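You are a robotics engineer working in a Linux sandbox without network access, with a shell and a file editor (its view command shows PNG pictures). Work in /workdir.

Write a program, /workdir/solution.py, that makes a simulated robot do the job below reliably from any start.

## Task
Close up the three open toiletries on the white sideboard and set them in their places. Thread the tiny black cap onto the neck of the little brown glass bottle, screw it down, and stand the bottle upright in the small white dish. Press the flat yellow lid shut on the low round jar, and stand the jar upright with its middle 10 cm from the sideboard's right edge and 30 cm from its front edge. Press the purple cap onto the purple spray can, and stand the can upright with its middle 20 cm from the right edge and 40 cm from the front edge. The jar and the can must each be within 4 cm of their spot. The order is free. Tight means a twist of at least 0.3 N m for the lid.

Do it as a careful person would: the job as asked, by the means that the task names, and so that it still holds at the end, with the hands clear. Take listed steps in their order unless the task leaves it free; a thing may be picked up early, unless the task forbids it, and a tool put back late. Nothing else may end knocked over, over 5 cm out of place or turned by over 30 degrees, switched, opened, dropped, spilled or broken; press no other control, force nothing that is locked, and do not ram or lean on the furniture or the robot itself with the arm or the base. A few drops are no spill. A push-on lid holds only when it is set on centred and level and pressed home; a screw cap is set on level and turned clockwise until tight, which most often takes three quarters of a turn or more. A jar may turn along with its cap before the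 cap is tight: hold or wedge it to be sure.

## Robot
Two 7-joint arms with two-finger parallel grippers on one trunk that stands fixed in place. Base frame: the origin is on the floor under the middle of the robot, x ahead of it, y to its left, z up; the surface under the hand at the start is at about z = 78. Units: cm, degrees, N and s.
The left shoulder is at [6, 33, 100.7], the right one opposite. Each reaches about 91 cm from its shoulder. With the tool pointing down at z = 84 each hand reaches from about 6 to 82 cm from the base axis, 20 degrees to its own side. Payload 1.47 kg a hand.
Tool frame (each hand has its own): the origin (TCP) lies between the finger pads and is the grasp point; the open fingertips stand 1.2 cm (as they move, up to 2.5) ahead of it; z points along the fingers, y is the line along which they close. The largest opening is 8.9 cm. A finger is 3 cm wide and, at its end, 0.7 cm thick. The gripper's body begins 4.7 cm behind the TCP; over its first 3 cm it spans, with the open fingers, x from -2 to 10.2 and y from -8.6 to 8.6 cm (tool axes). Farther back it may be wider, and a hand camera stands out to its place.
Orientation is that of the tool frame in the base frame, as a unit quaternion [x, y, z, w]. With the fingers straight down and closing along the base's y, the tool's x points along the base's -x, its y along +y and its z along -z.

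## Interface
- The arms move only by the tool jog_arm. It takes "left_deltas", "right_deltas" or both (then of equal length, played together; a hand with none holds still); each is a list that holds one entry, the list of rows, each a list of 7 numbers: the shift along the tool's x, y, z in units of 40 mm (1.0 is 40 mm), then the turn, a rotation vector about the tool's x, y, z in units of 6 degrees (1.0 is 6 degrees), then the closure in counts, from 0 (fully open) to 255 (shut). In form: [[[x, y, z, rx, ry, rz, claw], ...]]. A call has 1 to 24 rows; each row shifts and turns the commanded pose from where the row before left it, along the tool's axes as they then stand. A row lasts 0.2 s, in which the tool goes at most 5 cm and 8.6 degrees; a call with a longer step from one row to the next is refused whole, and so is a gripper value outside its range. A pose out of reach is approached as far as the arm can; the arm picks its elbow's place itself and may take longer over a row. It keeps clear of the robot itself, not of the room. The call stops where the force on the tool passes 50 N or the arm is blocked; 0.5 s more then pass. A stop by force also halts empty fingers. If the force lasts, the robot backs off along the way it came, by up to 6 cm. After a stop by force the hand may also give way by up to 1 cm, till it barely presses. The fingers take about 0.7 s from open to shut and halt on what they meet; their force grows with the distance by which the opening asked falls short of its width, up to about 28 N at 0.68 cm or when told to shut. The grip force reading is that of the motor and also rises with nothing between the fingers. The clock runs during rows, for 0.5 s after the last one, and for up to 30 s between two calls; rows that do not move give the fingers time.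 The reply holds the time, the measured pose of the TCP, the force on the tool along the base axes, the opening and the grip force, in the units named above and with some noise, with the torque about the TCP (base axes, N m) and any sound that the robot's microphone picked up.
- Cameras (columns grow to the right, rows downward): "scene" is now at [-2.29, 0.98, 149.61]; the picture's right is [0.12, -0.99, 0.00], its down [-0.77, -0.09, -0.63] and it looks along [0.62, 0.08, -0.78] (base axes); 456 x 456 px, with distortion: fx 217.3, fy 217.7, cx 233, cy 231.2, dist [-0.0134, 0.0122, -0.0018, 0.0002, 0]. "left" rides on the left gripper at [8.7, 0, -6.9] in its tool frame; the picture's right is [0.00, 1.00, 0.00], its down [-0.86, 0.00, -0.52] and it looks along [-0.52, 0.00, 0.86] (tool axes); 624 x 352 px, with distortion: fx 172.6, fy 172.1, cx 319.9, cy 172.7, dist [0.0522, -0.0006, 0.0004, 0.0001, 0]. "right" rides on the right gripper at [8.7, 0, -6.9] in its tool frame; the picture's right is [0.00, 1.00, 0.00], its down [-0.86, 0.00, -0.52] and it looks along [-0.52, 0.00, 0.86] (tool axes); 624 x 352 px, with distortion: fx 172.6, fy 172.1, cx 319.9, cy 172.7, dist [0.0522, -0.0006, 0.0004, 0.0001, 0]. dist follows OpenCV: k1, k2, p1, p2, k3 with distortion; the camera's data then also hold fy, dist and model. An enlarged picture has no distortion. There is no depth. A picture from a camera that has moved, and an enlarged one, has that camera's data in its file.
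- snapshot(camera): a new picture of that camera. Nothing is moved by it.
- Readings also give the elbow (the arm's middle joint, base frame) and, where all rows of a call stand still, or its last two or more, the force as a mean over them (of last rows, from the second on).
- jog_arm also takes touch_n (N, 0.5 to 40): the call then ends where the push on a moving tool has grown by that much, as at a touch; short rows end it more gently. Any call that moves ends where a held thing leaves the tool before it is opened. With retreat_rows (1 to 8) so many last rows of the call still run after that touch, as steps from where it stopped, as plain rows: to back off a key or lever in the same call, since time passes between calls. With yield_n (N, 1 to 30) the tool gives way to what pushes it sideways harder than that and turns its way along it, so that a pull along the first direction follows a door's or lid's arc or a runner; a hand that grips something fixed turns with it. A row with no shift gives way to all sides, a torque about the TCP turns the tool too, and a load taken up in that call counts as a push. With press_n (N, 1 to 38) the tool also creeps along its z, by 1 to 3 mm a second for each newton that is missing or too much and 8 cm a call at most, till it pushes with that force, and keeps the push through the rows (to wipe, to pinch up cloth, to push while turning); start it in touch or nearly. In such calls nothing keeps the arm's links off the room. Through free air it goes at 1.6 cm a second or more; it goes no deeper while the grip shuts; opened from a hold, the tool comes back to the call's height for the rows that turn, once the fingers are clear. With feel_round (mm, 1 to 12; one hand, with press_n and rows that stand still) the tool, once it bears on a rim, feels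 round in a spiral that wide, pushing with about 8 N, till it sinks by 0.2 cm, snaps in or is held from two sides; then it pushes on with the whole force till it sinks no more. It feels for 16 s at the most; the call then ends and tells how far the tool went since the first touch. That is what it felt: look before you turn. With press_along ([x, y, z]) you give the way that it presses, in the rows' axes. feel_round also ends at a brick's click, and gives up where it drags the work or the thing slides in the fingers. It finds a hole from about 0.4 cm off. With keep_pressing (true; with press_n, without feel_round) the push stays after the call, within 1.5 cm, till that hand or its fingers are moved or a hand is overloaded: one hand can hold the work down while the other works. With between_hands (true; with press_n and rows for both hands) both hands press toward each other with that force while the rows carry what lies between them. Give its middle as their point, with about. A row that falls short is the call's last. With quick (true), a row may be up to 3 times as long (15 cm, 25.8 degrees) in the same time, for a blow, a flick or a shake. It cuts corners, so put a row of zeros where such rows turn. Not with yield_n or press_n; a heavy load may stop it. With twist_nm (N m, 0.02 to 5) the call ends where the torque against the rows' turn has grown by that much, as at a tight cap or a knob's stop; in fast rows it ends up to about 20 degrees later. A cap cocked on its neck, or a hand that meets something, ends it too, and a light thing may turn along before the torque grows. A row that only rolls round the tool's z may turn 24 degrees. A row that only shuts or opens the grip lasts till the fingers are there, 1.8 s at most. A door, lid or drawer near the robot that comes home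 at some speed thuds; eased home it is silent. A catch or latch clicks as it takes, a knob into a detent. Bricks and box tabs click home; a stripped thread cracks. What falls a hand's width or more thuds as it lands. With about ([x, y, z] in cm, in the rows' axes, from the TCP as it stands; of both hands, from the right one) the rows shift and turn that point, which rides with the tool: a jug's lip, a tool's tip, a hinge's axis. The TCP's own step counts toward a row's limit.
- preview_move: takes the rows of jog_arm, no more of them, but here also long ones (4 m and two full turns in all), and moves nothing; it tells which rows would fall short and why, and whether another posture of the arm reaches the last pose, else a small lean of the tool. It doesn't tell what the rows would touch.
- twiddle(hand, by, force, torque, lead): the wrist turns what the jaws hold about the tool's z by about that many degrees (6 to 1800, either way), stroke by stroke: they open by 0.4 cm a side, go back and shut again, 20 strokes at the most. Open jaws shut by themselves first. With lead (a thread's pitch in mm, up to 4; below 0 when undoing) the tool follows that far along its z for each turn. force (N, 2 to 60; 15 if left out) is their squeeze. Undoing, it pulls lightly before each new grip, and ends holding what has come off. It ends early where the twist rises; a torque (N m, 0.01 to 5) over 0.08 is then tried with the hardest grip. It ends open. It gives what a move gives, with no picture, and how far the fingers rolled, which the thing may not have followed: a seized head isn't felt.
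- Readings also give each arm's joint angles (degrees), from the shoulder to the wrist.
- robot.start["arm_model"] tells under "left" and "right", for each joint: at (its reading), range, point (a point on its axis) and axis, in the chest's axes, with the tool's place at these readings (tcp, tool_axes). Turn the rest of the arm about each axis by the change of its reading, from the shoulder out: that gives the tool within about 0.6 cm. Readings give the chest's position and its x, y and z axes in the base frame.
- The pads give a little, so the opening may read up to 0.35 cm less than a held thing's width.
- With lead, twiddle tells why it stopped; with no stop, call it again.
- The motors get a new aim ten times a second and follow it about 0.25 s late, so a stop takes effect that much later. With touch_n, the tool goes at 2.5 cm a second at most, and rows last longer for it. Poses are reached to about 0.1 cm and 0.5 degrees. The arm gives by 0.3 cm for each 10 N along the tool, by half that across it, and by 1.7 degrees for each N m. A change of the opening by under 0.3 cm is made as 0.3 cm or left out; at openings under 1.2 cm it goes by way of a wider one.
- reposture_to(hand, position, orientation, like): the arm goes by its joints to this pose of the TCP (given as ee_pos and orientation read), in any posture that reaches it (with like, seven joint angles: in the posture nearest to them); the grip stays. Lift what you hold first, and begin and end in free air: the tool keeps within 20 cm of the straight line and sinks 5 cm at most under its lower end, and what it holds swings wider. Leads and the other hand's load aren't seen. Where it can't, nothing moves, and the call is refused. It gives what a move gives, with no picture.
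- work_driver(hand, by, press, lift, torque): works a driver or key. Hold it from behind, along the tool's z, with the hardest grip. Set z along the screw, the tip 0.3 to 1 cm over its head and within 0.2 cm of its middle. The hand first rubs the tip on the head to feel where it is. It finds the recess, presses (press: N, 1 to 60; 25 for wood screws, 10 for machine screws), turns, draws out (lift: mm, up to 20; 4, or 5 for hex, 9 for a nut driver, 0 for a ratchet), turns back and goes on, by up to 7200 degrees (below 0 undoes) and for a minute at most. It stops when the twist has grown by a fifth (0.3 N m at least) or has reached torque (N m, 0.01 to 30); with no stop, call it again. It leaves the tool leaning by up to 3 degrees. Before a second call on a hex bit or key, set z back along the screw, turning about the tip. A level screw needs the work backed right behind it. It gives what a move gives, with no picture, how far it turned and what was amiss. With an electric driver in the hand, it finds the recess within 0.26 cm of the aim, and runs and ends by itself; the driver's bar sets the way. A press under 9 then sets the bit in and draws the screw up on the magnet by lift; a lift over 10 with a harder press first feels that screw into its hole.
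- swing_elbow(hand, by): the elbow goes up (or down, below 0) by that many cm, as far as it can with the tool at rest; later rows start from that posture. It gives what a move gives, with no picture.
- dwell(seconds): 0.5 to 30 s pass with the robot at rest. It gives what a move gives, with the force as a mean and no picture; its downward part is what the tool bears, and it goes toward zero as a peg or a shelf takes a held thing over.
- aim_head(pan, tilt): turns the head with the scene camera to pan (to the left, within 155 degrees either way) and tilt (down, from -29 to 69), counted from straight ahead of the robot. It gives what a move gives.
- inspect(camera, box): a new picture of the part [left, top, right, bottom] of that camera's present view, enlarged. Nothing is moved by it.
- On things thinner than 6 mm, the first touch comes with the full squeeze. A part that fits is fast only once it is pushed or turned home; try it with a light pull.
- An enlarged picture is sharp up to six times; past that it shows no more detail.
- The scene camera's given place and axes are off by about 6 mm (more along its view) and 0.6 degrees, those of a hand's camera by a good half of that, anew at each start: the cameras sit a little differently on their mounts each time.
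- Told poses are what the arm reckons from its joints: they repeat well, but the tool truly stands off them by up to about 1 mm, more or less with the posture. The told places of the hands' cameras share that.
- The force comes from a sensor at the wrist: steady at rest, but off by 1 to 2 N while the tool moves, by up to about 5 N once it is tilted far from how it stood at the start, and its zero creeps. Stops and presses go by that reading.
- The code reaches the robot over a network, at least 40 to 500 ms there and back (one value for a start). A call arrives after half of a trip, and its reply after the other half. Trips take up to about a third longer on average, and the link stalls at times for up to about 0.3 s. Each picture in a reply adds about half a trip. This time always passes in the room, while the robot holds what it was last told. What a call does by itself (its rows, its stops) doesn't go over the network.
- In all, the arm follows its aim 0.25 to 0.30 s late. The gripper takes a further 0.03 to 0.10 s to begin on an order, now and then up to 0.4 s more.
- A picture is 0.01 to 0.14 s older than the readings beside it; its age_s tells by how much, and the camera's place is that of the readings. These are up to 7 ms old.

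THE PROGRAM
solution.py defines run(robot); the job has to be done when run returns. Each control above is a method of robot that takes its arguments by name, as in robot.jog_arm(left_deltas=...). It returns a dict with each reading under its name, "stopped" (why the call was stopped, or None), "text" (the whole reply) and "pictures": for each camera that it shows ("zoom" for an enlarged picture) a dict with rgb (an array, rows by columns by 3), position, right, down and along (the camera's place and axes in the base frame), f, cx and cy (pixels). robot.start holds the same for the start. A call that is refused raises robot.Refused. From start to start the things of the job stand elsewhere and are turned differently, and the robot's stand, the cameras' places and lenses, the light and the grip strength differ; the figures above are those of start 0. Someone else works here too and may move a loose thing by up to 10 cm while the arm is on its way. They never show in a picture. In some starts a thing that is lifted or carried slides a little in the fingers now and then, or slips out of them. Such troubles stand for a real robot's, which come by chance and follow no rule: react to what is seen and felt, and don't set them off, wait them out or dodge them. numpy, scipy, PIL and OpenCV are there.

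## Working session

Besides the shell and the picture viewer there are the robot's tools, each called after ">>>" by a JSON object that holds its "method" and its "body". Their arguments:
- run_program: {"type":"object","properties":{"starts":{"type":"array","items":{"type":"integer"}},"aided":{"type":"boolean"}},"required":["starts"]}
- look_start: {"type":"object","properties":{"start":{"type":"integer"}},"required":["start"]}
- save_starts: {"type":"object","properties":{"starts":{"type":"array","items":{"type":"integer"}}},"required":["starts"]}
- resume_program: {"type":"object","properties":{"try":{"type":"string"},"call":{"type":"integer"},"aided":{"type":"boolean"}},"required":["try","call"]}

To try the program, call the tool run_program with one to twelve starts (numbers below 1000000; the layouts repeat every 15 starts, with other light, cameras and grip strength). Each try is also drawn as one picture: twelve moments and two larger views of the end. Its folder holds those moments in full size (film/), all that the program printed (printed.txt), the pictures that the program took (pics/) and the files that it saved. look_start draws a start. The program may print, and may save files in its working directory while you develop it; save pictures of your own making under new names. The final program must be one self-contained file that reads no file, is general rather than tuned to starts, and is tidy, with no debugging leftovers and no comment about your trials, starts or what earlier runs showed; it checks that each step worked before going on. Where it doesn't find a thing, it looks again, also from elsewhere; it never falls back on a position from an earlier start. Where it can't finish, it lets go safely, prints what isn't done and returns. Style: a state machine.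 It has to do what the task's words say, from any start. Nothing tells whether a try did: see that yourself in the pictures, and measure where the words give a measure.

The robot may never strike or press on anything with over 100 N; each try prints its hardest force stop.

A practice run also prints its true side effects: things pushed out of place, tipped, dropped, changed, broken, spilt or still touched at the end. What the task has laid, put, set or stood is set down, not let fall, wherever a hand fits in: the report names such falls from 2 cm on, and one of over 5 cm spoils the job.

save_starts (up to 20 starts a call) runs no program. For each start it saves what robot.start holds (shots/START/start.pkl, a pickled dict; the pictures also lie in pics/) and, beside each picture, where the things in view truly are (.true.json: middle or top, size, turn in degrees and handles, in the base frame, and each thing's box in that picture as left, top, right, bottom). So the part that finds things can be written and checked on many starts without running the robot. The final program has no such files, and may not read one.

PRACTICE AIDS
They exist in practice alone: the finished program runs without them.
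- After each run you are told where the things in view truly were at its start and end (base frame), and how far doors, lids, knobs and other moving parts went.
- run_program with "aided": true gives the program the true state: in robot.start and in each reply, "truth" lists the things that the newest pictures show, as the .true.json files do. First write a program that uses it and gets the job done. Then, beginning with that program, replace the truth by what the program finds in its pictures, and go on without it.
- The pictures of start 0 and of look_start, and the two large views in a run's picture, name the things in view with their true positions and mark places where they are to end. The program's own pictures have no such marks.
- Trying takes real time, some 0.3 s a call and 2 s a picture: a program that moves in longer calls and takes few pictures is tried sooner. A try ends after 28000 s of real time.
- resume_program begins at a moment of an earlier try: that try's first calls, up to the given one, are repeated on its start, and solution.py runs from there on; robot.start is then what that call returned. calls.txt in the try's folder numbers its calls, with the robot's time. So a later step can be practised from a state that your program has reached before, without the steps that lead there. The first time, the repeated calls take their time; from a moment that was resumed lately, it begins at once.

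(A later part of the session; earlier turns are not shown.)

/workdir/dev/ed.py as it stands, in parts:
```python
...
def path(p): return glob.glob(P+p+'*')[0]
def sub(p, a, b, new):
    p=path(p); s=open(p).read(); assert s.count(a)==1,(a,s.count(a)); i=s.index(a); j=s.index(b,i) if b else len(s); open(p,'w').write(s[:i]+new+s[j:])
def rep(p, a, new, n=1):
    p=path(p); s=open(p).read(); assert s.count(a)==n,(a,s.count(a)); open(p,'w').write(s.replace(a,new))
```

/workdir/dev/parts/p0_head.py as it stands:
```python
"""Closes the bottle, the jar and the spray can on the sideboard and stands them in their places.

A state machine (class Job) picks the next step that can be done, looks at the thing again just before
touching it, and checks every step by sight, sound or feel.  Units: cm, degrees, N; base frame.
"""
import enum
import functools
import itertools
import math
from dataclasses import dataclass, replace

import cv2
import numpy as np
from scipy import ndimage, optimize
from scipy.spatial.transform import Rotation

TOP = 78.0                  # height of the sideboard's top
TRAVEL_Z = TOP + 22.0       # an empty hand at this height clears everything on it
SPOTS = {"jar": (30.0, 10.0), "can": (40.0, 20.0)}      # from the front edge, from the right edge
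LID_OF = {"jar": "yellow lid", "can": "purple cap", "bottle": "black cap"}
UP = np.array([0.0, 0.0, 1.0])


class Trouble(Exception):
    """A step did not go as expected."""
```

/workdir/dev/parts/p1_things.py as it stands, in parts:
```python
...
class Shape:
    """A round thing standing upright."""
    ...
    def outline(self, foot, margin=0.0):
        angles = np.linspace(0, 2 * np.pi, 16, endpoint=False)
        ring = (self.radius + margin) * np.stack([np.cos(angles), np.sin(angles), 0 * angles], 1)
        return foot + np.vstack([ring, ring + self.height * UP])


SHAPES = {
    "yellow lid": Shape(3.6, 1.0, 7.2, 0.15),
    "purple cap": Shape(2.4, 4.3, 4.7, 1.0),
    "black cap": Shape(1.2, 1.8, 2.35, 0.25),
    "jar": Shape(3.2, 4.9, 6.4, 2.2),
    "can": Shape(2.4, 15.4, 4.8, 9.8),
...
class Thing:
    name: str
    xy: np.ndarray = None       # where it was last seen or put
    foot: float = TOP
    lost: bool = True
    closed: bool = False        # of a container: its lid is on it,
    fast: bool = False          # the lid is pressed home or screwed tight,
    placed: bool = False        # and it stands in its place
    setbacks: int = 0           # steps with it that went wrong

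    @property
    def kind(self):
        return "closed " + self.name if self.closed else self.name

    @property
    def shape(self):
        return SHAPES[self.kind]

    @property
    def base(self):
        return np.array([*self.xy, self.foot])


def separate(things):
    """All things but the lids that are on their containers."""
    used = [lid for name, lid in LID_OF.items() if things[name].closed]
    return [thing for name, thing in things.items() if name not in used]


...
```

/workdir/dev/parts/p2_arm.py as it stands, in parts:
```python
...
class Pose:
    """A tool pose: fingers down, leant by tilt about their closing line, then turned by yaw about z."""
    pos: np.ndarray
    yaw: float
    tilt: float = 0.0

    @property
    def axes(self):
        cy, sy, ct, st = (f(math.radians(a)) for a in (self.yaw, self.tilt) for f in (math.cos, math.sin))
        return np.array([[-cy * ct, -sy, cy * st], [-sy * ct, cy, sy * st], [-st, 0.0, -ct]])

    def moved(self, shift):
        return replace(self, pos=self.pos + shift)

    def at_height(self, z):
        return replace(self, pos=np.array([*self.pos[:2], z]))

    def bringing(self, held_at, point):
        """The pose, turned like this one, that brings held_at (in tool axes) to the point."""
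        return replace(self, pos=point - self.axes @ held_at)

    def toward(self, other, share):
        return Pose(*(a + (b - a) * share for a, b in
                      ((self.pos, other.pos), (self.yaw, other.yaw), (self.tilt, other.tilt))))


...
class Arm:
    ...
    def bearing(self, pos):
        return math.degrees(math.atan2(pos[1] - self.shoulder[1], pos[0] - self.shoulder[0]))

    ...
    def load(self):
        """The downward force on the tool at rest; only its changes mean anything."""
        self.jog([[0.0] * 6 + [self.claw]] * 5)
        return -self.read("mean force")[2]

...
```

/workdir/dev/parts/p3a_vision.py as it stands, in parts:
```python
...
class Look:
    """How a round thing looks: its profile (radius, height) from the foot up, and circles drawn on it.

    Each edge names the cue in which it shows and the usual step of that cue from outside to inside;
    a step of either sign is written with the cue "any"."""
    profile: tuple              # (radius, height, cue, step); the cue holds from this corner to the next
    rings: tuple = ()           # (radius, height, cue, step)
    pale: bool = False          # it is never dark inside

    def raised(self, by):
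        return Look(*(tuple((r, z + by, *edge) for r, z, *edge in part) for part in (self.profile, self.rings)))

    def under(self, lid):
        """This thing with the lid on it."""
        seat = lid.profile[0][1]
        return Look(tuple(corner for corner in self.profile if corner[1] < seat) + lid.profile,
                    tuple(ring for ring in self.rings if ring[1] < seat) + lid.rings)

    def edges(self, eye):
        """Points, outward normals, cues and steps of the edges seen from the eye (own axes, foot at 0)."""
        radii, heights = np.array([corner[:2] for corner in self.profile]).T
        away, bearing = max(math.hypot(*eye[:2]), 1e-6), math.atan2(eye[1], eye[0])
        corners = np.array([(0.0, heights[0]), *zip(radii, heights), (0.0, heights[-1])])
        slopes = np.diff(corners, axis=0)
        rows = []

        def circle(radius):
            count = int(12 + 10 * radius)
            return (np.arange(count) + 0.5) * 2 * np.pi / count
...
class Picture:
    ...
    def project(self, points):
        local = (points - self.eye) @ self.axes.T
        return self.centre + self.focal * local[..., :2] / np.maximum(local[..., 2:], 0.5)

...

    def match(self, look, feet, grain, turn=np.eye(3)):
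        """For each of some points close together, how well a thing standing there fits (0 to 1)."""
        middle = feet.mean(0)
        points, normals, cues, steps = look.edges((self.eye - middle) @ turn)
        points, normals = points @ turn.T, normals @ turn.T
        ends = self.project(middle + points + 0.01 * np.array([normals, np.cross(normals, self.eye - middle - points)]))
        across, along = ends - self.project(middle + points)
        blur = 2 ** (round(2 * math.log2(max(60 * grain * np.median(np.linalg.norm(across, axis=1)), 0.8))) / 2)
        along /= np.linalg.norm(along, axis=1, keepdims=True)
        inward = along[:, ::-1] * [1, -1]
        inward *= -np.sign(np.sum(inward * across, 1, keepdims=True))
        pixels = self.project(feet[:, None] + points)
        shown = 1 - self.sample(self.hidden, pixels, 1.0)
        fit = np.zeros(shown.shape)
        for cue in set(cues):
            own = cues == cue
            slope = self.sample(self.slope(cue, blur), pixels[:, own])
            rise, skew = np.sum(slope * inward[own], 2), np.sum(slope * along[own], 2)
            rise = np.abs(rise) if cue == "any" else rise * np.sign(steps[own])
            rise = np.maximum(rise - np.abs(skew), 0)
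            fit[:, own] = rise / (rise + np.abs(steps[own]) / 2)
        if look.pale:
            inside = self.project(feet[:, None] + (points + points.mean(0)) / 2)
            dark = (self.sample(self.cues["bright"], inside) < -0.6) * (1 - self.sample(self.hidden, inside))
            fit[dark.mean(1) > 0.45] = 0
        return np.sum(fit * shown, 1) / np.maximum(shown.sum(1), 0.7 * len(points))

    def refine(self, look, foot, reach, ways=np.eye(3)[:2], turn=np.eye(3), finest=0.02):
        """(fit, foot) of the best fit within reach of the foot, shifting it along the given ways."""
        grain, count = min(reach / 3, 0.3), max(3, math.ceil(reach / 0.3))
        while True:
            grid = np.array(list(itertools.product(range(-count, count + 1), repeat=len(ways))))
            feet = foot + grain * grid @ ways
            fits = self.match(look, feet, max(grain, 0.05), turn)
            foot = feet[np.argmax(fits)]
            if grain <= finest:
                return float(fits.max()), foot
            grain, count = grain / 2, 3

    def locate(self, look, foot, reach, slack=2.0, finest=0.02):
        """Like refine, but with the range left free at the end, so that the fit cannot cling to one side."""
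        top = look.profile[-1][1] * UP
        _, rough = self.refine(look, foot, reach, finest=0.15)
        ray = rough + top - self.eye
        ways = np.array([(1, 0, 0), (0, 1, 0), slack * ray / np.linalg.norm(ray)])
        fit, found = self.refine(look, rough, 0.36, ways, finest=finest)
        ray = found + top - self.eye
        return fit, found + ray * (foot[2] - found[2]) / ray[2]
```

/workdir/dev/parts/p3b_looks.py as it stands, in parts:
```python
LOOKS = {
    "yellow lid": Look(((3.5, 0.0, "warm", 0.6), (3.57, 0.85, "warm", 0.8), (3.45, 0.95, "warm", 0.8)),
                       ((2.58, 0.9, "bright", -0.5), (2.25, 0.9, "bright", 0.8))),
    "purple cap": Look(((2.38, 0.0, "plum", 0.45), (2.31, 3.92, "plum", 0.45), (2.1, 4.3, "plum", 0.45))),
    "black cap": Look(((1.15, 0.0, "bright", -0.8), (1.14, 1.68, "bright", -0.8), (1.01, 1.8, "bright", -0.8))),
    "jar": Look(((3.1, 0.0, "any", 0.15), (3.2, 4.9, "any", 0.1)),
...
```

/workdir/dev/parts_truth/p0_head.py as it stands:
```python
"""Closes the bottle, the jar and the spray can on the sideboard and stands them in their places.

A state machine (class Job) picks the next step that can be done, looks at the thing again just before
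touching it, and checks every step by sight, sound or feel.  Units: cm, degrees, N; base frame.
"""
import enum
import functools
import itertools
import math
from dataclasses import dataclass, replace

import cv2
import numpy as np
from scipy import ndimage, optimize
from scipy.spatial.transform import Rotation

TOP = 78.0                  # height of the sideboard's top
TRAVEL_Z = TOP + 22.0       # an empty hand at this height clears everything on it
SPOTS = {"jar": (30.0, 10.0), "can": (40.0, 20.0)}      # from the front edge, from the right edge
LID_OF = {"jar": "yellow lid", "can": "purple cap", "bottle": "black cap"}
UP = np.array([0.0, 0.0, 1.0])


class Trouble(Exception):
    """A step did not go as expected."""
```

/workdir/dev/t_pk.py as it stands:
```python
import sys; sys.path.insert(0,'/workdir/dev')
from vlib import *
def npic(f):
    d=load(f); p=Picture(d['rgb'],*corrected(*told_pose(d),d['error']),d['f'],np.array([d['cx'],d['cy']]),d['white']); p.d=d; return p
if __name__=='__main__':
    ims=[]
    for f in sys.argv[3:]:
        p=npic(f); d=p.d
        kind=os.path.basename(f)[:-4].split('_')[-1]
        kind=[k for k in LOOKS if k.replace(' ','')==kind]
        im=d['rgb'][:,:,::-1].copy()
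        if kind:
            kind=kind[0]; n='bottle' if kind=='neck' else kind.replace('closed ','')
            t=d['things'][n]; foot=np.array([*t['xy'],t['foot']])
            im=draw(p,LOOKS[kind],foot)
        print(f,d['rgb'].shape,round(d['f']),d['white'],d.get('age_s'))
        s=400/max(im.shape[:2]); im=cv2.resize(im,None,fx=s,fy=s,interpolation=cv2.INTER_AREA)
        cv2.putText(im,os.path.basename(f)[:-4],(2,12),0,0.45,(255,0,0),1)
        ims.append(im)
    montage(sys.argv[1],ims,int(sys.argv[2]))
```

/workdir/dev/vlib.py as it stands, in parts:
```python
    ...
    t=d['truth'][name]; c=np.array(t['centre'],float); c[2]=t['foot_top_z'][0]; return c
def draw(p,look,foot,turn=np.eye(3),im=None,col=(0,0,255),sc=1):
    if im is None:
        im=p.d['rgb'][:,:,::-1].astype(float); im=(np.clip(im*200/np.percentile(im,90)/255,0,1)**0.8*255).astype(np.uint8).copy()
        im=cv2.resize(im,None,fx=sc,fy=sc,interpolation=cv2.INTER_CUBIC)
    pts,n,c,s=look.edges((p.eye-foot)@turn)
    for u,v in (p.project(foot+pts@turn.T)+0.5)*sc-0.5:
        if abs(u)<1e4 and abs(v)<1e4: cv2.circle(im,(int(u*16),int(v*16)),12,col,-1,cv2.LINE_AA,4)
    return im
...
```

```bash
cd /workdir; cat dev/summ.py; cat dev/ed.py; cat dev/xb.sh dev/parts/x_base.py dev/parts/x1.py dev/parts/x2.py; cat dev/lg.sh; python - <<'E'
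import pickle
d=pickle.load(open('/workdir/runs/031_start14/128_sight0.9_purplecap.pkl','rb'))
for k,v in d['truth'].items(): print(k,v)
E
```

```text
import sys,re,glob,collections
import numpy as np
fits=collections.defaultdict(list); errs=collections.defaultdict(list)
for run in sorted(sum((glob.glob('/workdir/runs/'+p) for p in sys.argv[1:]),[])):
    try: L=[l[2:].rstrip() for l in open(run+'/log.txt') if l.startswith('@')]
    except OSError: continue
    out=[]
    for l in L:
        m=re.match(r'(sight|search) (\w+) ([a-z ]+) ([\d.]+) fit ([\d.]+) \[.*?\] (LOST)? ?(\[.*\])?',l)
        if m:
            key=(m[1],m[2]=='head',m[3]); fits[key].append(float(m[5]))
            if m[7] and m[1]=='sight' and float(m[4])<1: errs[key].append(np.linalg.norm([float(x) for x in m[7][1:-1].split()]))
            if m[6]: out.append(l)
        elif l.startswith(('TROUBLE','glance')) or l.startswith('watch') and not l.endswith(' 0.0'): out.append(l)
        elif re.match(r'STATE (press_lid|screw_cap|leave_bottle|unscrew|pull_lid|look_around)',l): out.append(l.split()[1]+' '+re.sub(r".*'(h .*)\)",r'\1',l).replace("'",'') )
    print(run.split('/')[-1],' | '.join(out)[:900])
for k in sorted(fits): print(k,len(fits[k]),'fit min %.2f med %.2f'%(min(fits[k]),np.median(fits[k])), 'err med %.2f max %.2f'%(np.median(errs[k]),max(errs[k])) if errs[k] else '')
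P='/workdir/dev/parts/'
import glob
def path(p): return glob.glob(P+p+'*')[0]
def sub(p, a, b, new):
    p=path(p); s=open(p).read(); assert s.count(a)==1,(a,s.count(a)); i=s.index(a); j=s.index(b,i) if b else len(s); open(p,'w').write(s[:i]+new+s[j:])
def rep(p, a, new, n=1):
    p=path(p); s=open(p).read(); assert s.count(a)==n,(a,s.count(a)); open(p,'w').write(s.replace(a,new))
cd /workdir/dev/parts; cat p0_head.py p1_things.py p2_arm.py x_base.py $1 > /workdir/solution.py

def resume_arm(robot, side, claw=255):
    robot.start.setdefault("arm_model", {s: {"point": [[6, 33 * g, 0]]} for s, g in (("left", 1), ("right", -1))})
    link = Link(robot); arm = Arm(link, side); arm.claw = claw
    return link, arm
def force(arm): return np.array(arm.read("wrist_force"))
def run(robot):
    link, arm = resume_arm(robot, "right")
    yaw = arm.pose.yaw
    mid = np.array([47.5 - 0.27, -12.6 - 0.15, 84.2])
    arm.move(Pose(mid + 2.5 * UP, yaw))
    for dy in (-0.3, -0.15, 0, 0.15, 0.3):
        row = []
        for dx in (-0.3, -0.15, 0, 0.15, 0.3):
            home = Pose(mid + [dx, dy, 0], yaw)
            arm.settle(home.moved(1.2 * UP))
            arm.move(home.moved(-0.5 * UP), step=0.1, touch_n=2)
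            row.append("%.2f" % (arm.measured()[0][2] - 84.2))
            arm.move(home.moved(1.2 * UP))
        print(dy, row, link.heard.strip())
def run(robot):
    link, arm = resume_arm(robot, "right")
    yaw = arm.pose.yaw
    mid = np.array([47.5 - 0.27, -12.6 - 0.15, 84.2])
    arm.move(Pose(mid + 2.5 * UP, yaw))
    home = Pose(mid + [DX, DY, 0], yaw)
    arm.settle(home.moved(1.4 * UP))
    arm.move(home.moved(-0.8 * UP), step=0.15, touch_n=3)
    def tell(tag): print(tag, (arm.measured()[0] - mid).round(2), force(arm), link.heard.strip())
    tell("touch")
    if MODE == "feel":
        r = arm.jog([[0.0] * 6 + [255]] * 3, press_n=FORCE, feel_round=4); arm.adopt_reading()
        tell("feel"); print([l for l in r["text"].split("\n") if not l.startswith(("left_", "right_", "time_s", "chest", "head", "truth", "right joints"))])
    for f in (15, 19):
        if "snap" not in link.heard:
            arm.move(arm.pose.moved(-1.4 * UP), step=0.06, touch_n=f); tell(f)
    r = link.call("inspect", camera="right", box=[200, 100, 400, 300])
    print([(t["centre"], t["foot_top_z"]) for t in r["truth"] if t["name"] == "lid" and max(t["size"]) > 6.5])
#!/bin/bash
# lg.sh run pattern before after [nth]
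n=$(grep -n "$2" /workdir/runs/$1/log.txt | sed -n "${5:-1}p" | cut -d: -f1)
sed -n "$((n-$3)),$((n+$4))p" /workdir/runs/$1/log.txt | grep -v "search head\|inspect" | sed -e "s/'joint angles': \[[^]]*\]//; s/.*joints allow a turn[^]]*\]//; s/'stopped': None, //; s/'//g; s/'mean force[^]]*\]//" | grep -v '^ *$' | cut -c1-260
bottle {'name': 'oil dropper bottle', 'centre': [66.9, -5.6, 82.0], 'size': [3.2, 3.2, 8.0], 'yaw': -27.0, 'tilt': 0, 'foot_top_z': [78.0, 86.0]}
dish {'name': 'trinket dish', 'centre': [79.0, 21.6, 79.2], 'size': [11.0, 11.0, 2.4], 'yaw': -59.0, 'tilt': 0, 'foot_top_z': [78.0, 80.4]}
jar {'name': 'body butter jar', 'centre': [56.9, -12.0, 80.5], 'size': [6.4, 6.4, 4.9], 'yaw': -13.0, 'tilt': 0, 'foot_top_z': [78.0, 82.9]}
top {'name': 'white sideboard top', 'top': [68.0, 45.0, 78.0], 'size': [144.0, 60.0], 'yaw': -90.0}
can {'name': 'hair spray can', 'centre': [66.8, 11.0, 85.7], 'size': [4.8, 4.8, 15.4], 'yaw': -148.0, 'tilt': 0, 'foot_top_z': [78.0, 93.4]}
purple cap {'name': 'lid', 'centre': [49.9, 12.4, 80.4], 'size': [4.8, 4.8, 4.3], 'yaw': -45.0, 'tilt': 90, 'foot_top_z': [77.0, 83.7]}
black cap {'name': 'lid', 'centre': [47.0, 5.0, 78.9], 'size': [2.4, 2.4, 1.8], 'yaw': -90.0, 'tilt': 0, 'foot_top_z': [78.0, 79.8]}
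yellow lid {'name': 'lid', 'centre': [46.0, -10.0, 78.5], 'size': [7.2, 7.2, 1.0], 'yaw': -90.0, 'tilt': 0, 'foot_top_z': [78.0, 78.9]}
comb {'name': 'tail comb', 'centre': [39.5, -57.0, 75.9], 'size': [21.0, 2.5, 0.4], 'yaw': -82.0, 'tilt': 0, 'foot_top_z': [75.7, 76.1]}
hairbrush {'name': 'hairbrush', 'centre': [71.3, 48.6, 79.6], 'size': [22.4, 5.6, 3.3], 'yaw': 9.0, 'tilt': 0, 'foot_top_z': [78.0, 81.3]}
```

```bash
cd /workdir; for r in 013_start0 018_start13 021_start28; do echo == $r; cat runs/$r/printed.txt | head -20; dev/lg.sh $r "held thing left the tool; the commanded pose is now the measured one'," 16 6; done; python - <<'E'
import pickle,glob
for r in ('013_start0','018_start13','021_start28'):
    last=None
    for f in sorted(glob.glob(f'/workdir/runs/{r}/*.pkl')):
        d=pickle.load(open(f,'rb'))
        t=d['truth'].get('purple cap')
        if t and (t['centre'],t['tilt'])!=last: print(r,f.split('/')[-1],t['centre'],t['tilt']); last=(t['centre'],t['tilt'])
E
```

```text
== 013_start0
STEP yellow lid right take [ 46. -10.  80.] -150 0.0 put [ 59.4 -11.3  84.3] -158 t=79.1
  route [([46.0, -10.0, 81.4], -150), ([48.8, -11.1, 81.4], -154), ([51.6, -12.2, 81.4], -158), ([51.6, -12.2, 86.9], -158), ([54.3, -13.4, 86.9], -158), ([54.3, -13.4, 86.9], -158)]
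  lid rests at [-0.03  0.05  0.59]
  press 15 [0.02 0.03 0.02]  snap [0.0, -0.7, 1.3]
STEP closed jar right take [ 59.4 -11.2  82.4] -158 0.0 put [ 64.8 -20.   82.4] -168 t=107.4
  route [([59.4, -11.2, 83.8], -158), ([62.0, -15.6, 83.8], -163), ([64.7, -20.0, 83.8], -168), ([64.7, -20.0, 83.8], -168), ([64.7, -20.0, 83.8], -168), ([64.7, -20.0, 83.8], -168)]
  down at [-0.03  0.02  0.01]
STEP can left take [46.3 27.9 90.1] 173 0.0 put [46.8 30.  90.1] 176 t=125.5
  route [([46.3, 27.9, 91.5], 173), ([46.5, 29.0, 91.5], 174), ([46.7, 30.0, 91.5], 176), ([46.7, 30.0, 91.5], 176), ([46.7, 30.0, 91.5], 176), ([46.7, 30.0, 91.5], 176)]
  down at [-0.06 -0.01 -0.01]
STEP purple cap left take [46.  20.  81.4] 87 0.0 put [46.7 30.  93.7] 176 t=148.2
  route [([46.0, 20.0, 90.9], 87), ([45.7, 20.9, 90.9], 131), ([45.5, 21.7, 90.9], 176), ([45.5, 21.7, 98.3], 176), ([42.7, 30.3, 98.3], 176), ([42.7, 30.3, 98.3], 176)]
CARRY: the purple cap left the fingers
#88 jog_arm {left_deltas: 4 rows sum [0.0, 0.0, 12.34, 0.0, 0.0, 0.0] claw 51}
    {time_s: 154.8, ee_pos: [46.02, 19.99, 87.74], wrist_force: [0.7, 0.1, 0.1], ft_torque: [-0.01, 0.09, -0.01], opening: 7.16, grip_force: 0.0, }
#90 jog_arm {left_deltas: 13 rows sum [0.0, 0.0, 6.3, 0.0, 0.0, 0.0] claw 51, touch_n: 5}
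    {time_s: 158.3, ee_pos: [46.0, 19.98, 81.39], wrist_force: [0.2, -0.2, -0.2], ft_torque: [0.03, 0.03, 0.0], opening: 7.16, grip_force: 0.0, }
#91 jog_arm {left_deltas: 1 rows sum [0.0, 0.0, 0.0, 0.0, 0.0, 0.0] claw 255}
    {time_s: 160.0, ee_pos: [46.0, 19.97, 81.44], wrist_force: [0.1, -0.3, 0.0], mean force: [0.17, -0.2, 0.04], ft_torque: [0.04, 0.03, 0.0], opening: 4.61, grip_force: 27.1, }
#93 jog_arm {left_deltas: 10 rows sum [0.0, 0.0, -9.58, 0.0, 0.0, 0.0] claw 255}
    {time_s: 162.9, ee_pos: [45.95, 19.99, 91.01], wrist_force: [0.3, 0.0, -0.4], ft_torque: [0.0, 0.04, 0.0], opening: 4.52, grip_force: 26.1, }
#94 jog_arm {left_deltas: 24 rows sum [-4.2, -7.27, -7.4, 0.0, 0.0, -88.79] claw 255}
    {stopped: stopped in row 24 (left hand): the held thing left the tool; the commanded pose is now the measured one, time_s: 168.3, ee_pos: [43.33, 28.17, 98.37], wrist_force: [0.4, -0.1, -0.4], ft_torque: [0.01, 0.07, 0.0], opening: 0.0, grip_force: 21.5, ,
 | heard: thud | stopped in row 24 (left hand): the held thing left the tool; the commanded pose is now the measured one
== 018_start13
CARRY: the purple cap left the fingers
All three are closed and stand in their places.
#48 jog_arm {left_deltas: 1 rows sum [0.0, 0.0, 0.0, 0.0, 0.0, 0.0] claw 255}
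    {time_s: 123.2, ee_pos: [40.79, 14.98, 81.39], wrist_force: [-0.3, -0.4, -0.1], mean force: [-0.17, -0.34, 0.16], ft_torque: [0.06, -0.04, 0.0], opening: 4.56, grip_force: 27.1, }
@ STATE carry 123.2 (purple cap, left, 0.0, [62.6, 21.1, 90.3], h -12.27, turned 0)
#49 jog_arm {left_deltas: 4 rows sum [0.0, 0.0, -3.03, 0.0, 0.0, 0.0] claw 255}
    {time_s: 124.7, ee_pos: [40.81, 15.06, 84.38], wrist_force: [-0.8, -0.2, -0.8], ft_torque: [0.03, -0.11, 0.0], opening: 4.56, grip_force: 27.4, }
@ watch purple cap 0.0
#51 jog_arm {left_deltas: 6 rows sum [7.44, -6.72, 0.0, 0.0, 0.0, -15.54] claw 255}
    {time_s: 126.7, ee_pos: [50.22, 18.67, 84.33], wrist_force: [0.1, -0.7, -0.2], ft_torque: [0.11, 0.02, 0.01], opening: 4.56, grip_force: 27.5, }
@ watch purple cap 0.0
#53 jog_arm {left_deltas: 12 rows sum [7.54, -4.91, -13.9, 0.0, 0.0, 0.0] claw 255}
    {stopped: stopped in row 12 (left hand): the held thing left the tool; the commanded pose is now the measured one, time_s: 129.8, ee_pos: [58.54, 22.02, 98.21], wrist_force: [-0.2, -0.1, -0.7], ft_torque: [0.02, -0.01, 0.01], opening: 1.03, grip_force: 3.1
 | heard: thud | stopped in row 12 (left hand): the held thing left the tool; the commanded pose is now the measured one
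@ TROUBLE the purple cap left the fingers
@ STATE recover 129.8 (purple cap, left, 0.0, [62.6, 21.1, 90.3], h 4.55, turned 0)
#54 jog_arm {left_deltas: 1 rows sum [0.0, 0.0, 0.0, 0.0, 0.0, 0.0] claw 168}
    {time_s: 131.1, ee_pos: [58.57, 22.01, 98.24], wrist_force: [-0.4, -0.5, -0.3], mean force: [-0.25, -0.38, -0.24], ft_torque: [0.07, -0.05, 0.01], opening: 3.0, grip_force: 0.2, }
== 021_start28
The purple cap slid in the fingers; it is set down to be taken anew.
SET_DOWN: the purple cap left the fingers
SURVEY: the left arm did not get there: stopped in row 2 (left hand): the held thing left the tool; the commanded pose is now the measured one
The can slid in the fingers; it is set down to be taken anew.
All three are closed and stand in their places.
    {time_s: 133.6, ee_pos: [40.86, 15.15, 81.42], wrist_force: [-0.1, -0.3, 0.2], mean force: [-0.04, -0.29, 0.18], ft_torque: [0.05, -0.01, 0.0], opening: 4.55, grip_force: 26.6, }
@ STATE carry 133.6 (purple cap, left, 0.0, [61.9, 21.1, 90.3], h -12.24, turned 0)
#49 jog_arm {left_deltas: 4 rows sum [0.0, 0.0, -3.06, 0.0, 0.0, 0.0] claw 255}
    {time_s: 135.2, ee_pos: [40.89, 15.12, 84.49], wrist_force: [0.0, 0.2, -0.1], ft_torque: [0.03, -0.01, -0.01], opening: 4.37, grip_force: 2.6, }
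@ watch purple cap 3.3
@ STATE set_down 135.2 (purple cap, left, 0.0, [40.9, 15.1, 78.0], h 0.07, turned 0)
#51 jog_arm {left_deltas: 1 rows sum [0.05, 0.03, 0.0, 0.0, 0.0, 0.0] claw 255}
    {time_s: 136.7, ee_pos: [40.93, 15.09, 84.67], wrist_force: [-0.5, 0.4, 3.9], ft_torque: [0.05, -0.01, -0.02], opening: 0.0, grip_force: 22.3, }
@ TROUBLE the purple cap left the fingers
@ STATE recover 136.7 (purple cap, left, 0.0, [40.9, 15.1, 78.0], h 0.25, turned 0)
@ STATE survey 136.7 
#52 jog_arm {left_deltas: 15 rows sum [-16.37, -18.61, -26.28, 0.0, 0.0, -40.48] claw 255}
    {stopped: stopped in row 2 (left hand): the held thing left the tool; the commanded pose is now the measured one, time_s: 138.0, ee_pos: [40.93, 15.08, 91.45], wrist_force: [0.2, -0.1, -0.2], ft_torque: [0.02, 0.03, 0.0], opening: 0.0, grip_force: 19.9, }
 | stopped in row 2 (left hand): the held thing left the tool; the commanded pose is now the measured one
@ TROUBLE the left arm did not get there: stopped in row 2 (left hand): the held thing left the tool; the commanded pose is now the measured one
@ STATE recover 138.0 (purple cap, left, 0.0, [40.9, 15.1, 78.0], h 7.03, turned 0)
@ STATE survey 138.0 
#53 jog_arm {left_deltas: 14 rows sum [-16.38, -18.68, -19.24, -0.12, 0.03, -40.41] claw 255}
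    {time_s: 141.6, ee_pos: [32.97, 39.05, 110.63], wrist_force: [-0.2, -0.2, -0.4], ft_torque: [0.04, -0.04, 0.0], opening: 0.0, grip_force: 20.3, }
013_start0 001_scene.pkl [46.0, 20.0, 80.1] 0
018_start13 007_scene.pkl [41.0, 15.0, 80.1] 0
018_start13 050_watch_purplecap.pkl [41.0, 14.9, 83.2] 0
018_start13 052_watch_purplecap.pkl [50.4, 18.6, 83.1] 0
018_start13 056_scene.pkl [56.5, 21.0, 80.1] 0
018_start13 132_watch_purplecap.pkl [56.4, 20.9, 89.7] 0
018_start13 134_watch_purplecap.pkl [59.2, 20.3, 89.7] 0
018_start13 136_watch_purplecap.pkl [62.1, 19.7, 97.1] 0
018_start13 137_sight2.0_can.pkl [62.1, 19.7, 97.0] 0
018_start13 138_sight0.6_can.pkl [62.1, 19.7, 97.1] 0
018_start13 147_sight0.9_closedcan.pkl [65.9, 18.7, 92.4] 0
018_start13 160_watch_closedcan.pkl [65.9, 18.7, 95.4] 0
018_start13 162_watch_closedcan.pkl [69.6, -15.0, 95.2] 0
018_start13 166_sight0.9_closedcan.pkl [69.7, -15.0, 92.4] 0
021_start28 007_scene.pkl [41.0, 15.0, 80.1] 0
021_start28 050_watch_purplecap.pkl [41.4, 14.8, 80.2] 0
021_start28 054_scene.pkl [41.9, 15.5, 80.1] 0
021_start28 065_watch_purplecap.pkl [41.8, 15.6, 83.2] 0
021_start28 067_watch_purplecap.pkl [49.9, 19.5, 83.1] 0
021_start28 069_watch_purplecap.pkl [60.7, 24.7, 97.0] 0
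021_start28 080_sight0.9_closedcan.pkl [62.6, 21.6, 92.4] 0
021_start28 093_watch_closedcan.pkl [62.5, 21.6, 92.4] 0
021_start28 098_sight0.9_closedcan.pkl [62.4, 21.6, 92.4] 0
021_start28 110_watch_closedcan.pkl [62.4, 21.6, 95.4] 0
021_start28 112_watch_closedcan.pkl [69.4, -11.9, 95.3] 0
021_start28 114_watch_closedcan.pkl [70.0, -14.8, 95.4] 0
021_start28 118_sight0.9_closedcan.pkl [70.0, -14.8, 92.4] 0
```

```bash
cd /workdir; cat dev/kin.py; cat dev/t_kin2.py | head -40; python - <<'E'
import pickle,glob
s=pickle.load(open(sorted(glob.glob('/workdir/shots/*/start.pkl'))[0],'rb'))
print(s['arm_model']['left'])
E
cat runs/031_start14/calls.txt | sed -n 50,80p | cut -c1-150; ls runs/031_start14/film
```

```text
def axis_turn(a, t):
    K = np.array([[0, -a[2], a[1]], [a[2], 0, -a[0]], [-a[1], a[0], 0]])
    return np.eye(3) + math.sin(t) * K + (1 - math.cos(t)) * K @ K

class Kin:
    def __init__(s, start, h):
        m = start['arm_model'][h]
        s.at = np.array(m['at']); s.lim = np.array(m['range'])
        s.origin = np.array(start['chest position'])
        s.pt = np.array(m['point']) + s.origin
        s.ax = np.array(m['axis']); s.ax /= np.linalg.norm(s.ax, axis=1)[:, None]
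        s.tcp = np.array(m['tcp']) + s.origin
        s.R = Rot.from_matrix(np.array(m['tool_axes']).T).as_matrix()
    def fk(s, q):
        R = np.eye(3); t = np.zeros(3); P = []; A = []
        for p, a, d in zip(s.pt, s.ax, np.radians(q - s.at)):
            P.append(R @ p + t); A.append(R @ a)
            M = axis_turn(a, d)
            t = t + R @ (p - M @ p); R = R @ M
        return R @ s.tcp + t, R @ s.R, np.array(P), np.array(A)
    def ik(s, p, R, q, it=60, pull=None):
        q = np.array(q, float)
        for i in range(it):
            p0, R0, P, A = s.fk(q)
            e = np.r_[(p - p0) / 30, Rot.from_matrix(R @ R0.T).as_rotvec()]
            if np.abs(e).max() < 1e-3: return q, True
            J = np.vstack([np.cross(A, p0 - P).T / 30, A.T])
            dq = J.T @ np.linalg.solve(J @ J.T + 1e-3 * np.eye(6), e)
            dq *= min(1, 0.3 / np.abs(dq).max())
            q = np.clip(q + np.degrees(dq), s.lim[:, 0], s.lim[:, 1])
        return q, False
exec(open('lib0.py').read()); exec(open('kin.py').read())
np.set_printoptions(precision=0, suppress=True, linewidth=200)
st=pickle.load(open('../shots/0/start.pkl','rb'))
K={h:Kin(st,h) for h in ('left','right')}
rng=np.random.default_rng(0)
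for g in [[45,0,81.5,90,-80],[50,5,81.5,90,-80],[36,0,81.5,90,-80],[45,10,81.5,70,-80]]:
    res=[]
    for i in range(150):
        k=K['left']; q0=rng.uniform(k.lim[:,0],k.lim[:,1])*0.8
        q,ok=k.ik(np.array(g[:3]),down(g[3],g[4]),q0)
        if ok:
            P=k.fk(q)[2]
            if P[5,2]>86 and P[3,2]>105: res.append((P[5,2],q,P[3],P[5]))
    print(g,len(res))
    for r in sorted(res,key=lambda r:-r[0])[::max(1,len(res)//7)]: print('   ',r[1],r[2],r[3])
{'at': [76.84, -38.74, -38.98, 108.77, -23.79, 102.06, -140.74], 'range': [[-175.0, 175.0], [-116.0, 118.0], [-175.0, 175.0], [-3.0, 181.0], [-175.0, 175.0], [-95.0, 178.0], [-175.0, 175.0]], 'point': [[6.0, 33.0, 0.0], [6.0, 33.0, 0.0], [1.82, 50.85, 22.85], [5.77, 48.51, 25.41], [32.5, 30.65, 39.53], [32.5, 30.65, 39.53], [38.39, 25.83, 29.83]], 'axis': [[0.0, 0.0, -1.0], [0.9737, 0.2277, 0.0], [0.1425, -0.6093, -0.78], [0.6452, 0.6548, -0.3936], [-0.7565, 0.6194, -0.2097], [0.6334, 0.7739, 0.0009], [-0.0012, -0.0002, 1.0]], 'slides': [False, False, False, False, False, False, False], 'tcp': [38.41, 25.84, 14.85], 'tool_axes': [[-1.0, 0.0006, -0.0012], [0.0006, 1.0, 0.0002], [0.0012, 0.0002, -1.0]]}
50 121.2 s jog_arm
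51 123.1 s reposture_to
52 123.3 s inspect
53 123.7 s inspect
54 138.5 s jog_arm
55 143.8 s jog_arm
56 144.1 s inspect
57 149.5 s jog_arm
58 149.9 s inspect
59 152.8 s jog_arm
60 156.1 s jog_arm
61 156.2 s inspect
62 158.8 s jog_arm
63 158.9 s inspect
64 160.0 s jog_arm
65 161.0 s jog_arm
66 164.3 s jog_arm
67 166.2 s jog_arm
68 167.7 s jog_arm
69 167.9 s inspect
70 170.0 s jog_arm
71 170.3 s inspect
72 172.4 s jog_arm
73 173.5 s jog_arm
74 176.5 s jog_arm
75 176.7 s inspect
76 179.5 s jog_arm
77 184.8 s jog_arm
78 185.0 s inspect
79 190.5 s jog_arm
80 190.6 s inspect
00_0s.png
01_34s.png
02_71s.png
03_98s.png
04_123s.png
05_168s.png
06_239s.png
07_302s.png
08_377s.png
09_475s.png
10_655s.png
11_739s.png
```

```bash
cd /workdir/dev; cp -r parts parts_v1; cat > e10.py <<'E'
from ed import *
# ---- things
rep('p1','''        return foot + np.vstack([ring, ring + self.height * UP])
''','''        return foot + np.vstack([ring, ring + self.height * UP])

    def on_its_side(self):
        """The upright cylinder that encloses the thing when it lies."""
        return Shape(math.hypot(self.radius, self.height / 2), 2 * self.radius, self.width, 0.3)
''')
rep('p1','''    xy: np.ndarray = None       # where it was last seen or put
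    foot: float = TOP
    lost: bool = True
''','''    xy: np.ndarray = None       # where its middle was last seen or put
    foot: float = TOP
    axis: tuple = UPRIGHT       # the way from its own foot to its top
    lost: bool = True
    doubtful: bool = False      # it may have toppled
''')
rep('p1','''    @property
    def shape(self):
        return SHAPES[self.kind]
''','''    @property
    def upright(self):
        return self.axis[2] > 0.5

    @property
    def lying(self):
        return abs(self.axis[2]) < 0.5

    @property
    def shape(self):
        return SHAPES[self.kind].on_its_side() if self.lying else SHAPES[self.kind]
''')
rep('p1','''        return np.array([*self.xy, self.foot])
''','''        return np.array([*self.xy, self.foot])

    @property
    def middle(self):
        return self.base + self.shape.height / 2 * UP
''')
rep('p0','''UP = np.array([0.0, 0.0, 1.0])
''','''UPRIGHT, UPSIDE_DOWN = (0.0, 0.0, 1.0), (0.0, 0.0, -1.0)
UP = np.array(UPRIGHT)
''')
rep('p1','''def separate(things):''','''def level(bearing):
    """The axis of a thing that lies with its top toward this bearing."""
    return math.cos(math.radians(bearing)), math.sin(math.radians(bearing)), 0.0


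def separate(things):''')
# ---- vision
rep('p3a','''    pale: bool = False          # it is never dark inside
''','''    pale: bool = False          # it is never dark inside
    axis: tuple = UPRIGHT
''')
rep('p3a','''    def edges(self, eye):
        """Points, outward normals, cues and steps of the edges seen from the eye (own axes, foot at 0)."""
''','''    @property
    def height(self):
        return self.profile[-1][1] if self.axis[2] else 2 * max(corner[0] for corner in self.profile)

    def edges(self, eye):
        """Points, outward normals, cues and steps of the edges seen from the eye; 0 is under the thing's middle."""
        across = np.cross(UP, self.axis) if self.axis[2] == 0 else np.array([0.0, 1.0, 0.0])
        own_axes = np.array([np.cross(across, self.axis), across, self.axis])
        foot = (self.height * UP - self.profile[-1][1] * own_axes[2]) / 2
        points, normals, cues, steps = self.upright_edges(own_axes @ (eye - foot))
        return foot + points @ own_axes, normals @ own_axes, cues, steps

    def upright_edges(self, eye):
''')
rep('p3a','def match(self, look, feet, grain, turn=np.eye(3)):','def match(self, look, feet, grain):')
rep('p3a','''look.edges((self.eye - middle) @ turn)
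        points, normals = points @ turn.T, normals @ turn.T
''','''look.edges(self.eye - middle)
''')
sub('p3a','    def refine(self','    def locate(','''    def refine(self, look, foot, reach, ways=np.eye(3)[:2], finest=0.02, others=()):
        """(fit, foot) of the best fit in this and the other pictures, within reach of the foot along the ways."""
        grain, count = min(reach / 3, 0.3), max(3, math.ceil(reach / 0.3))
        while True:
            grid = np.array(list(itertools.product(range(-count, count + 1), repeat=len(ways))))
            feet = foot + grain * grid @ ways
            fits = np.mean([picture.match(look, feet, max(grain, 0.05)) for picture in (self, *others)], 0)
            foot = feet[np.argmax(fits)]
            if grain <= finest:
                return float(fits.max()), foot
            grain, count = grain / 2, 3

''')
rep('p3a','top = look.profile[-1][1] * UP','top = look.height * UP')
E
python e10.py; sed -i 's/^def draw(p,look,foot,turn=np.eye(3),im=None/def draw(p,look,foot,turn=np.eye(3),im=None/' vlib.py
cat > t_lie.py <<'E'
from t_pk import *
R='/workdir/runs/031_start14/'
fs=[f for f in sorted(glob.glob(R+'*.pkl')) if 75<=int(os.path.basename(f)[:3])<=128]
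for f in fs:
    p=npic(f); t=p.d['truth']['purple cap']; c=np.array([*t['centre'][:2],TOP])
    if not (0<p.project(c)[0]<p.d['rgb'].shape[1] and 0<p.project(c)[1]<p.d['rgb'].shape[0]): continue
    t0=time.time()
    out=[]
    for ax in [UPRIGHT,UPSIDE_DOWN]+[level(b) for b in range(0,360,30)]:
        fit,foot=p.refine(replace(LOOKS['purple cap'],axis=ax),c,3.0,finest=0.08)
        out.append('%.2f'%fit)
    print(os.path.basename(f)[:22].ljust(22),t['yaw'],' '.join(out),'%.1fs'%(time.time()-t0))
E
python t_lie.py
```

```text
075_scene.pkl          -45.0 0.44 0.43 0.36 0.54 0.55 0.28 0.31 0.35 0.34 0.52 0.54 0.27 0.33 0.34 0.2s
078_sight3.0_purplecap -45.0 0.21 0.18 0.08 0.18 0.18 0.13 0.20 0.17 0.10 0.19 0.19 0.11 0.18 0.15 0.2s
080_scene.pkl          -45.0 0.43 0.42 0.37 0.53 0.54 0.26 0.30 0.35 0.34 0.51 0.54 0.27 0.31 0.34 0.2s
083_sight3.0_purplecap -45.0 0.27 0.20 0.09 0.17 0.18 0.11 0.17 0.16 0.10 0.18 0.18 0.10 0.17 0.16 0.2s
085_scene.pkl          -45.0 0.42 0.41 0.37 0.53 0.55 0.28 0.30 0.34 0.34 0.52 0.55 0.25 0.31 0.34 0.1s
088_lookout.pkl        -45.0 0.30 0.30 0.12 0.24 0.23 0.13 0.22 0.26 0.15 0.24 0.24 0.11 0.20 0.24 0.2s
092_lookout.pkl        -45.0 0.12 0.14 0.10 0.10 0.12 0.12 0.13 0.11 0.09 0.10 0.13 0.14 0.15 0.10 0.2s
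095_lookout.pkl        -45.0 0.36 0.38 0.19 0.31 0.35 0.23 0.21 0.20 0.20 0.30 0.33 0.24 0.26 0.18 0.2s
098_lookout.pkl        -45.0 0.36 0.35 0.21 0.32 0.31 0.20 0.28 0.21 0.21 0.32 0.28 0.22 0.27 0.23 0.2s
102_lookout.pkl        -45.0 0.28 0.30 0.13 0.25 0.25 0.16 0.30 0.23 0.13 0.26 0.24 0.15 0.30 0.21 0.2s
105_lookout.pkl        -45.0 0.16 0.16 0.15 0.19 0.19 0.12 0.16 0.20 0.13 0.18 0.18 0.13 0.16 0.19 0.2s
108_lookout.pkl        -45.0 0.40 0.37 0.30 0.42 0.48 0.21 0.27 0.29 0.33 0.45 0.45 0.21 0.27 0.33 0.2s
111_lookout.pkl        -45.0 0.41 0.38 0.17 0.34 0.34 0.21 0.24 0.24 0.18 0.37 0.36 0.22 0.28 0.23 0.2s
114_lookout.pkl        -45.0 0.44 0.48 0.33 0.49 0.43 0.29 0.31 0.32 0.27 0.46 0.38 0.28 0.30 0.36 0.2s
117_lookout.pkl        -45.0 0.41 0.44 0.26 0.41 0.41 0.29 0.27 0.27 0.22 0.40 0.37 0.24 0.25 0.28 0.2s
123_scene.pkl          -45.0 0.43 0.42 0.36 0.54 0.54 0.28 0.30 0.33 0.34 0.52 0.54 0.26 0.32 0.34 0.2s
126_sight3.0_purplecap -45.0 0.34 0.28 0.12 0.25 0.27 0.15 0.18 0.21 0.14 0.25 0.27 0.15 0.19 0.21 0.2s
128_sight0.9_purplecap -45.0 0.34 0.28 0.18 0.26 0.29 0.15 0.16 0.22 0.20 0.30 0.32 0.16 0.18 0.19 0.2s
```

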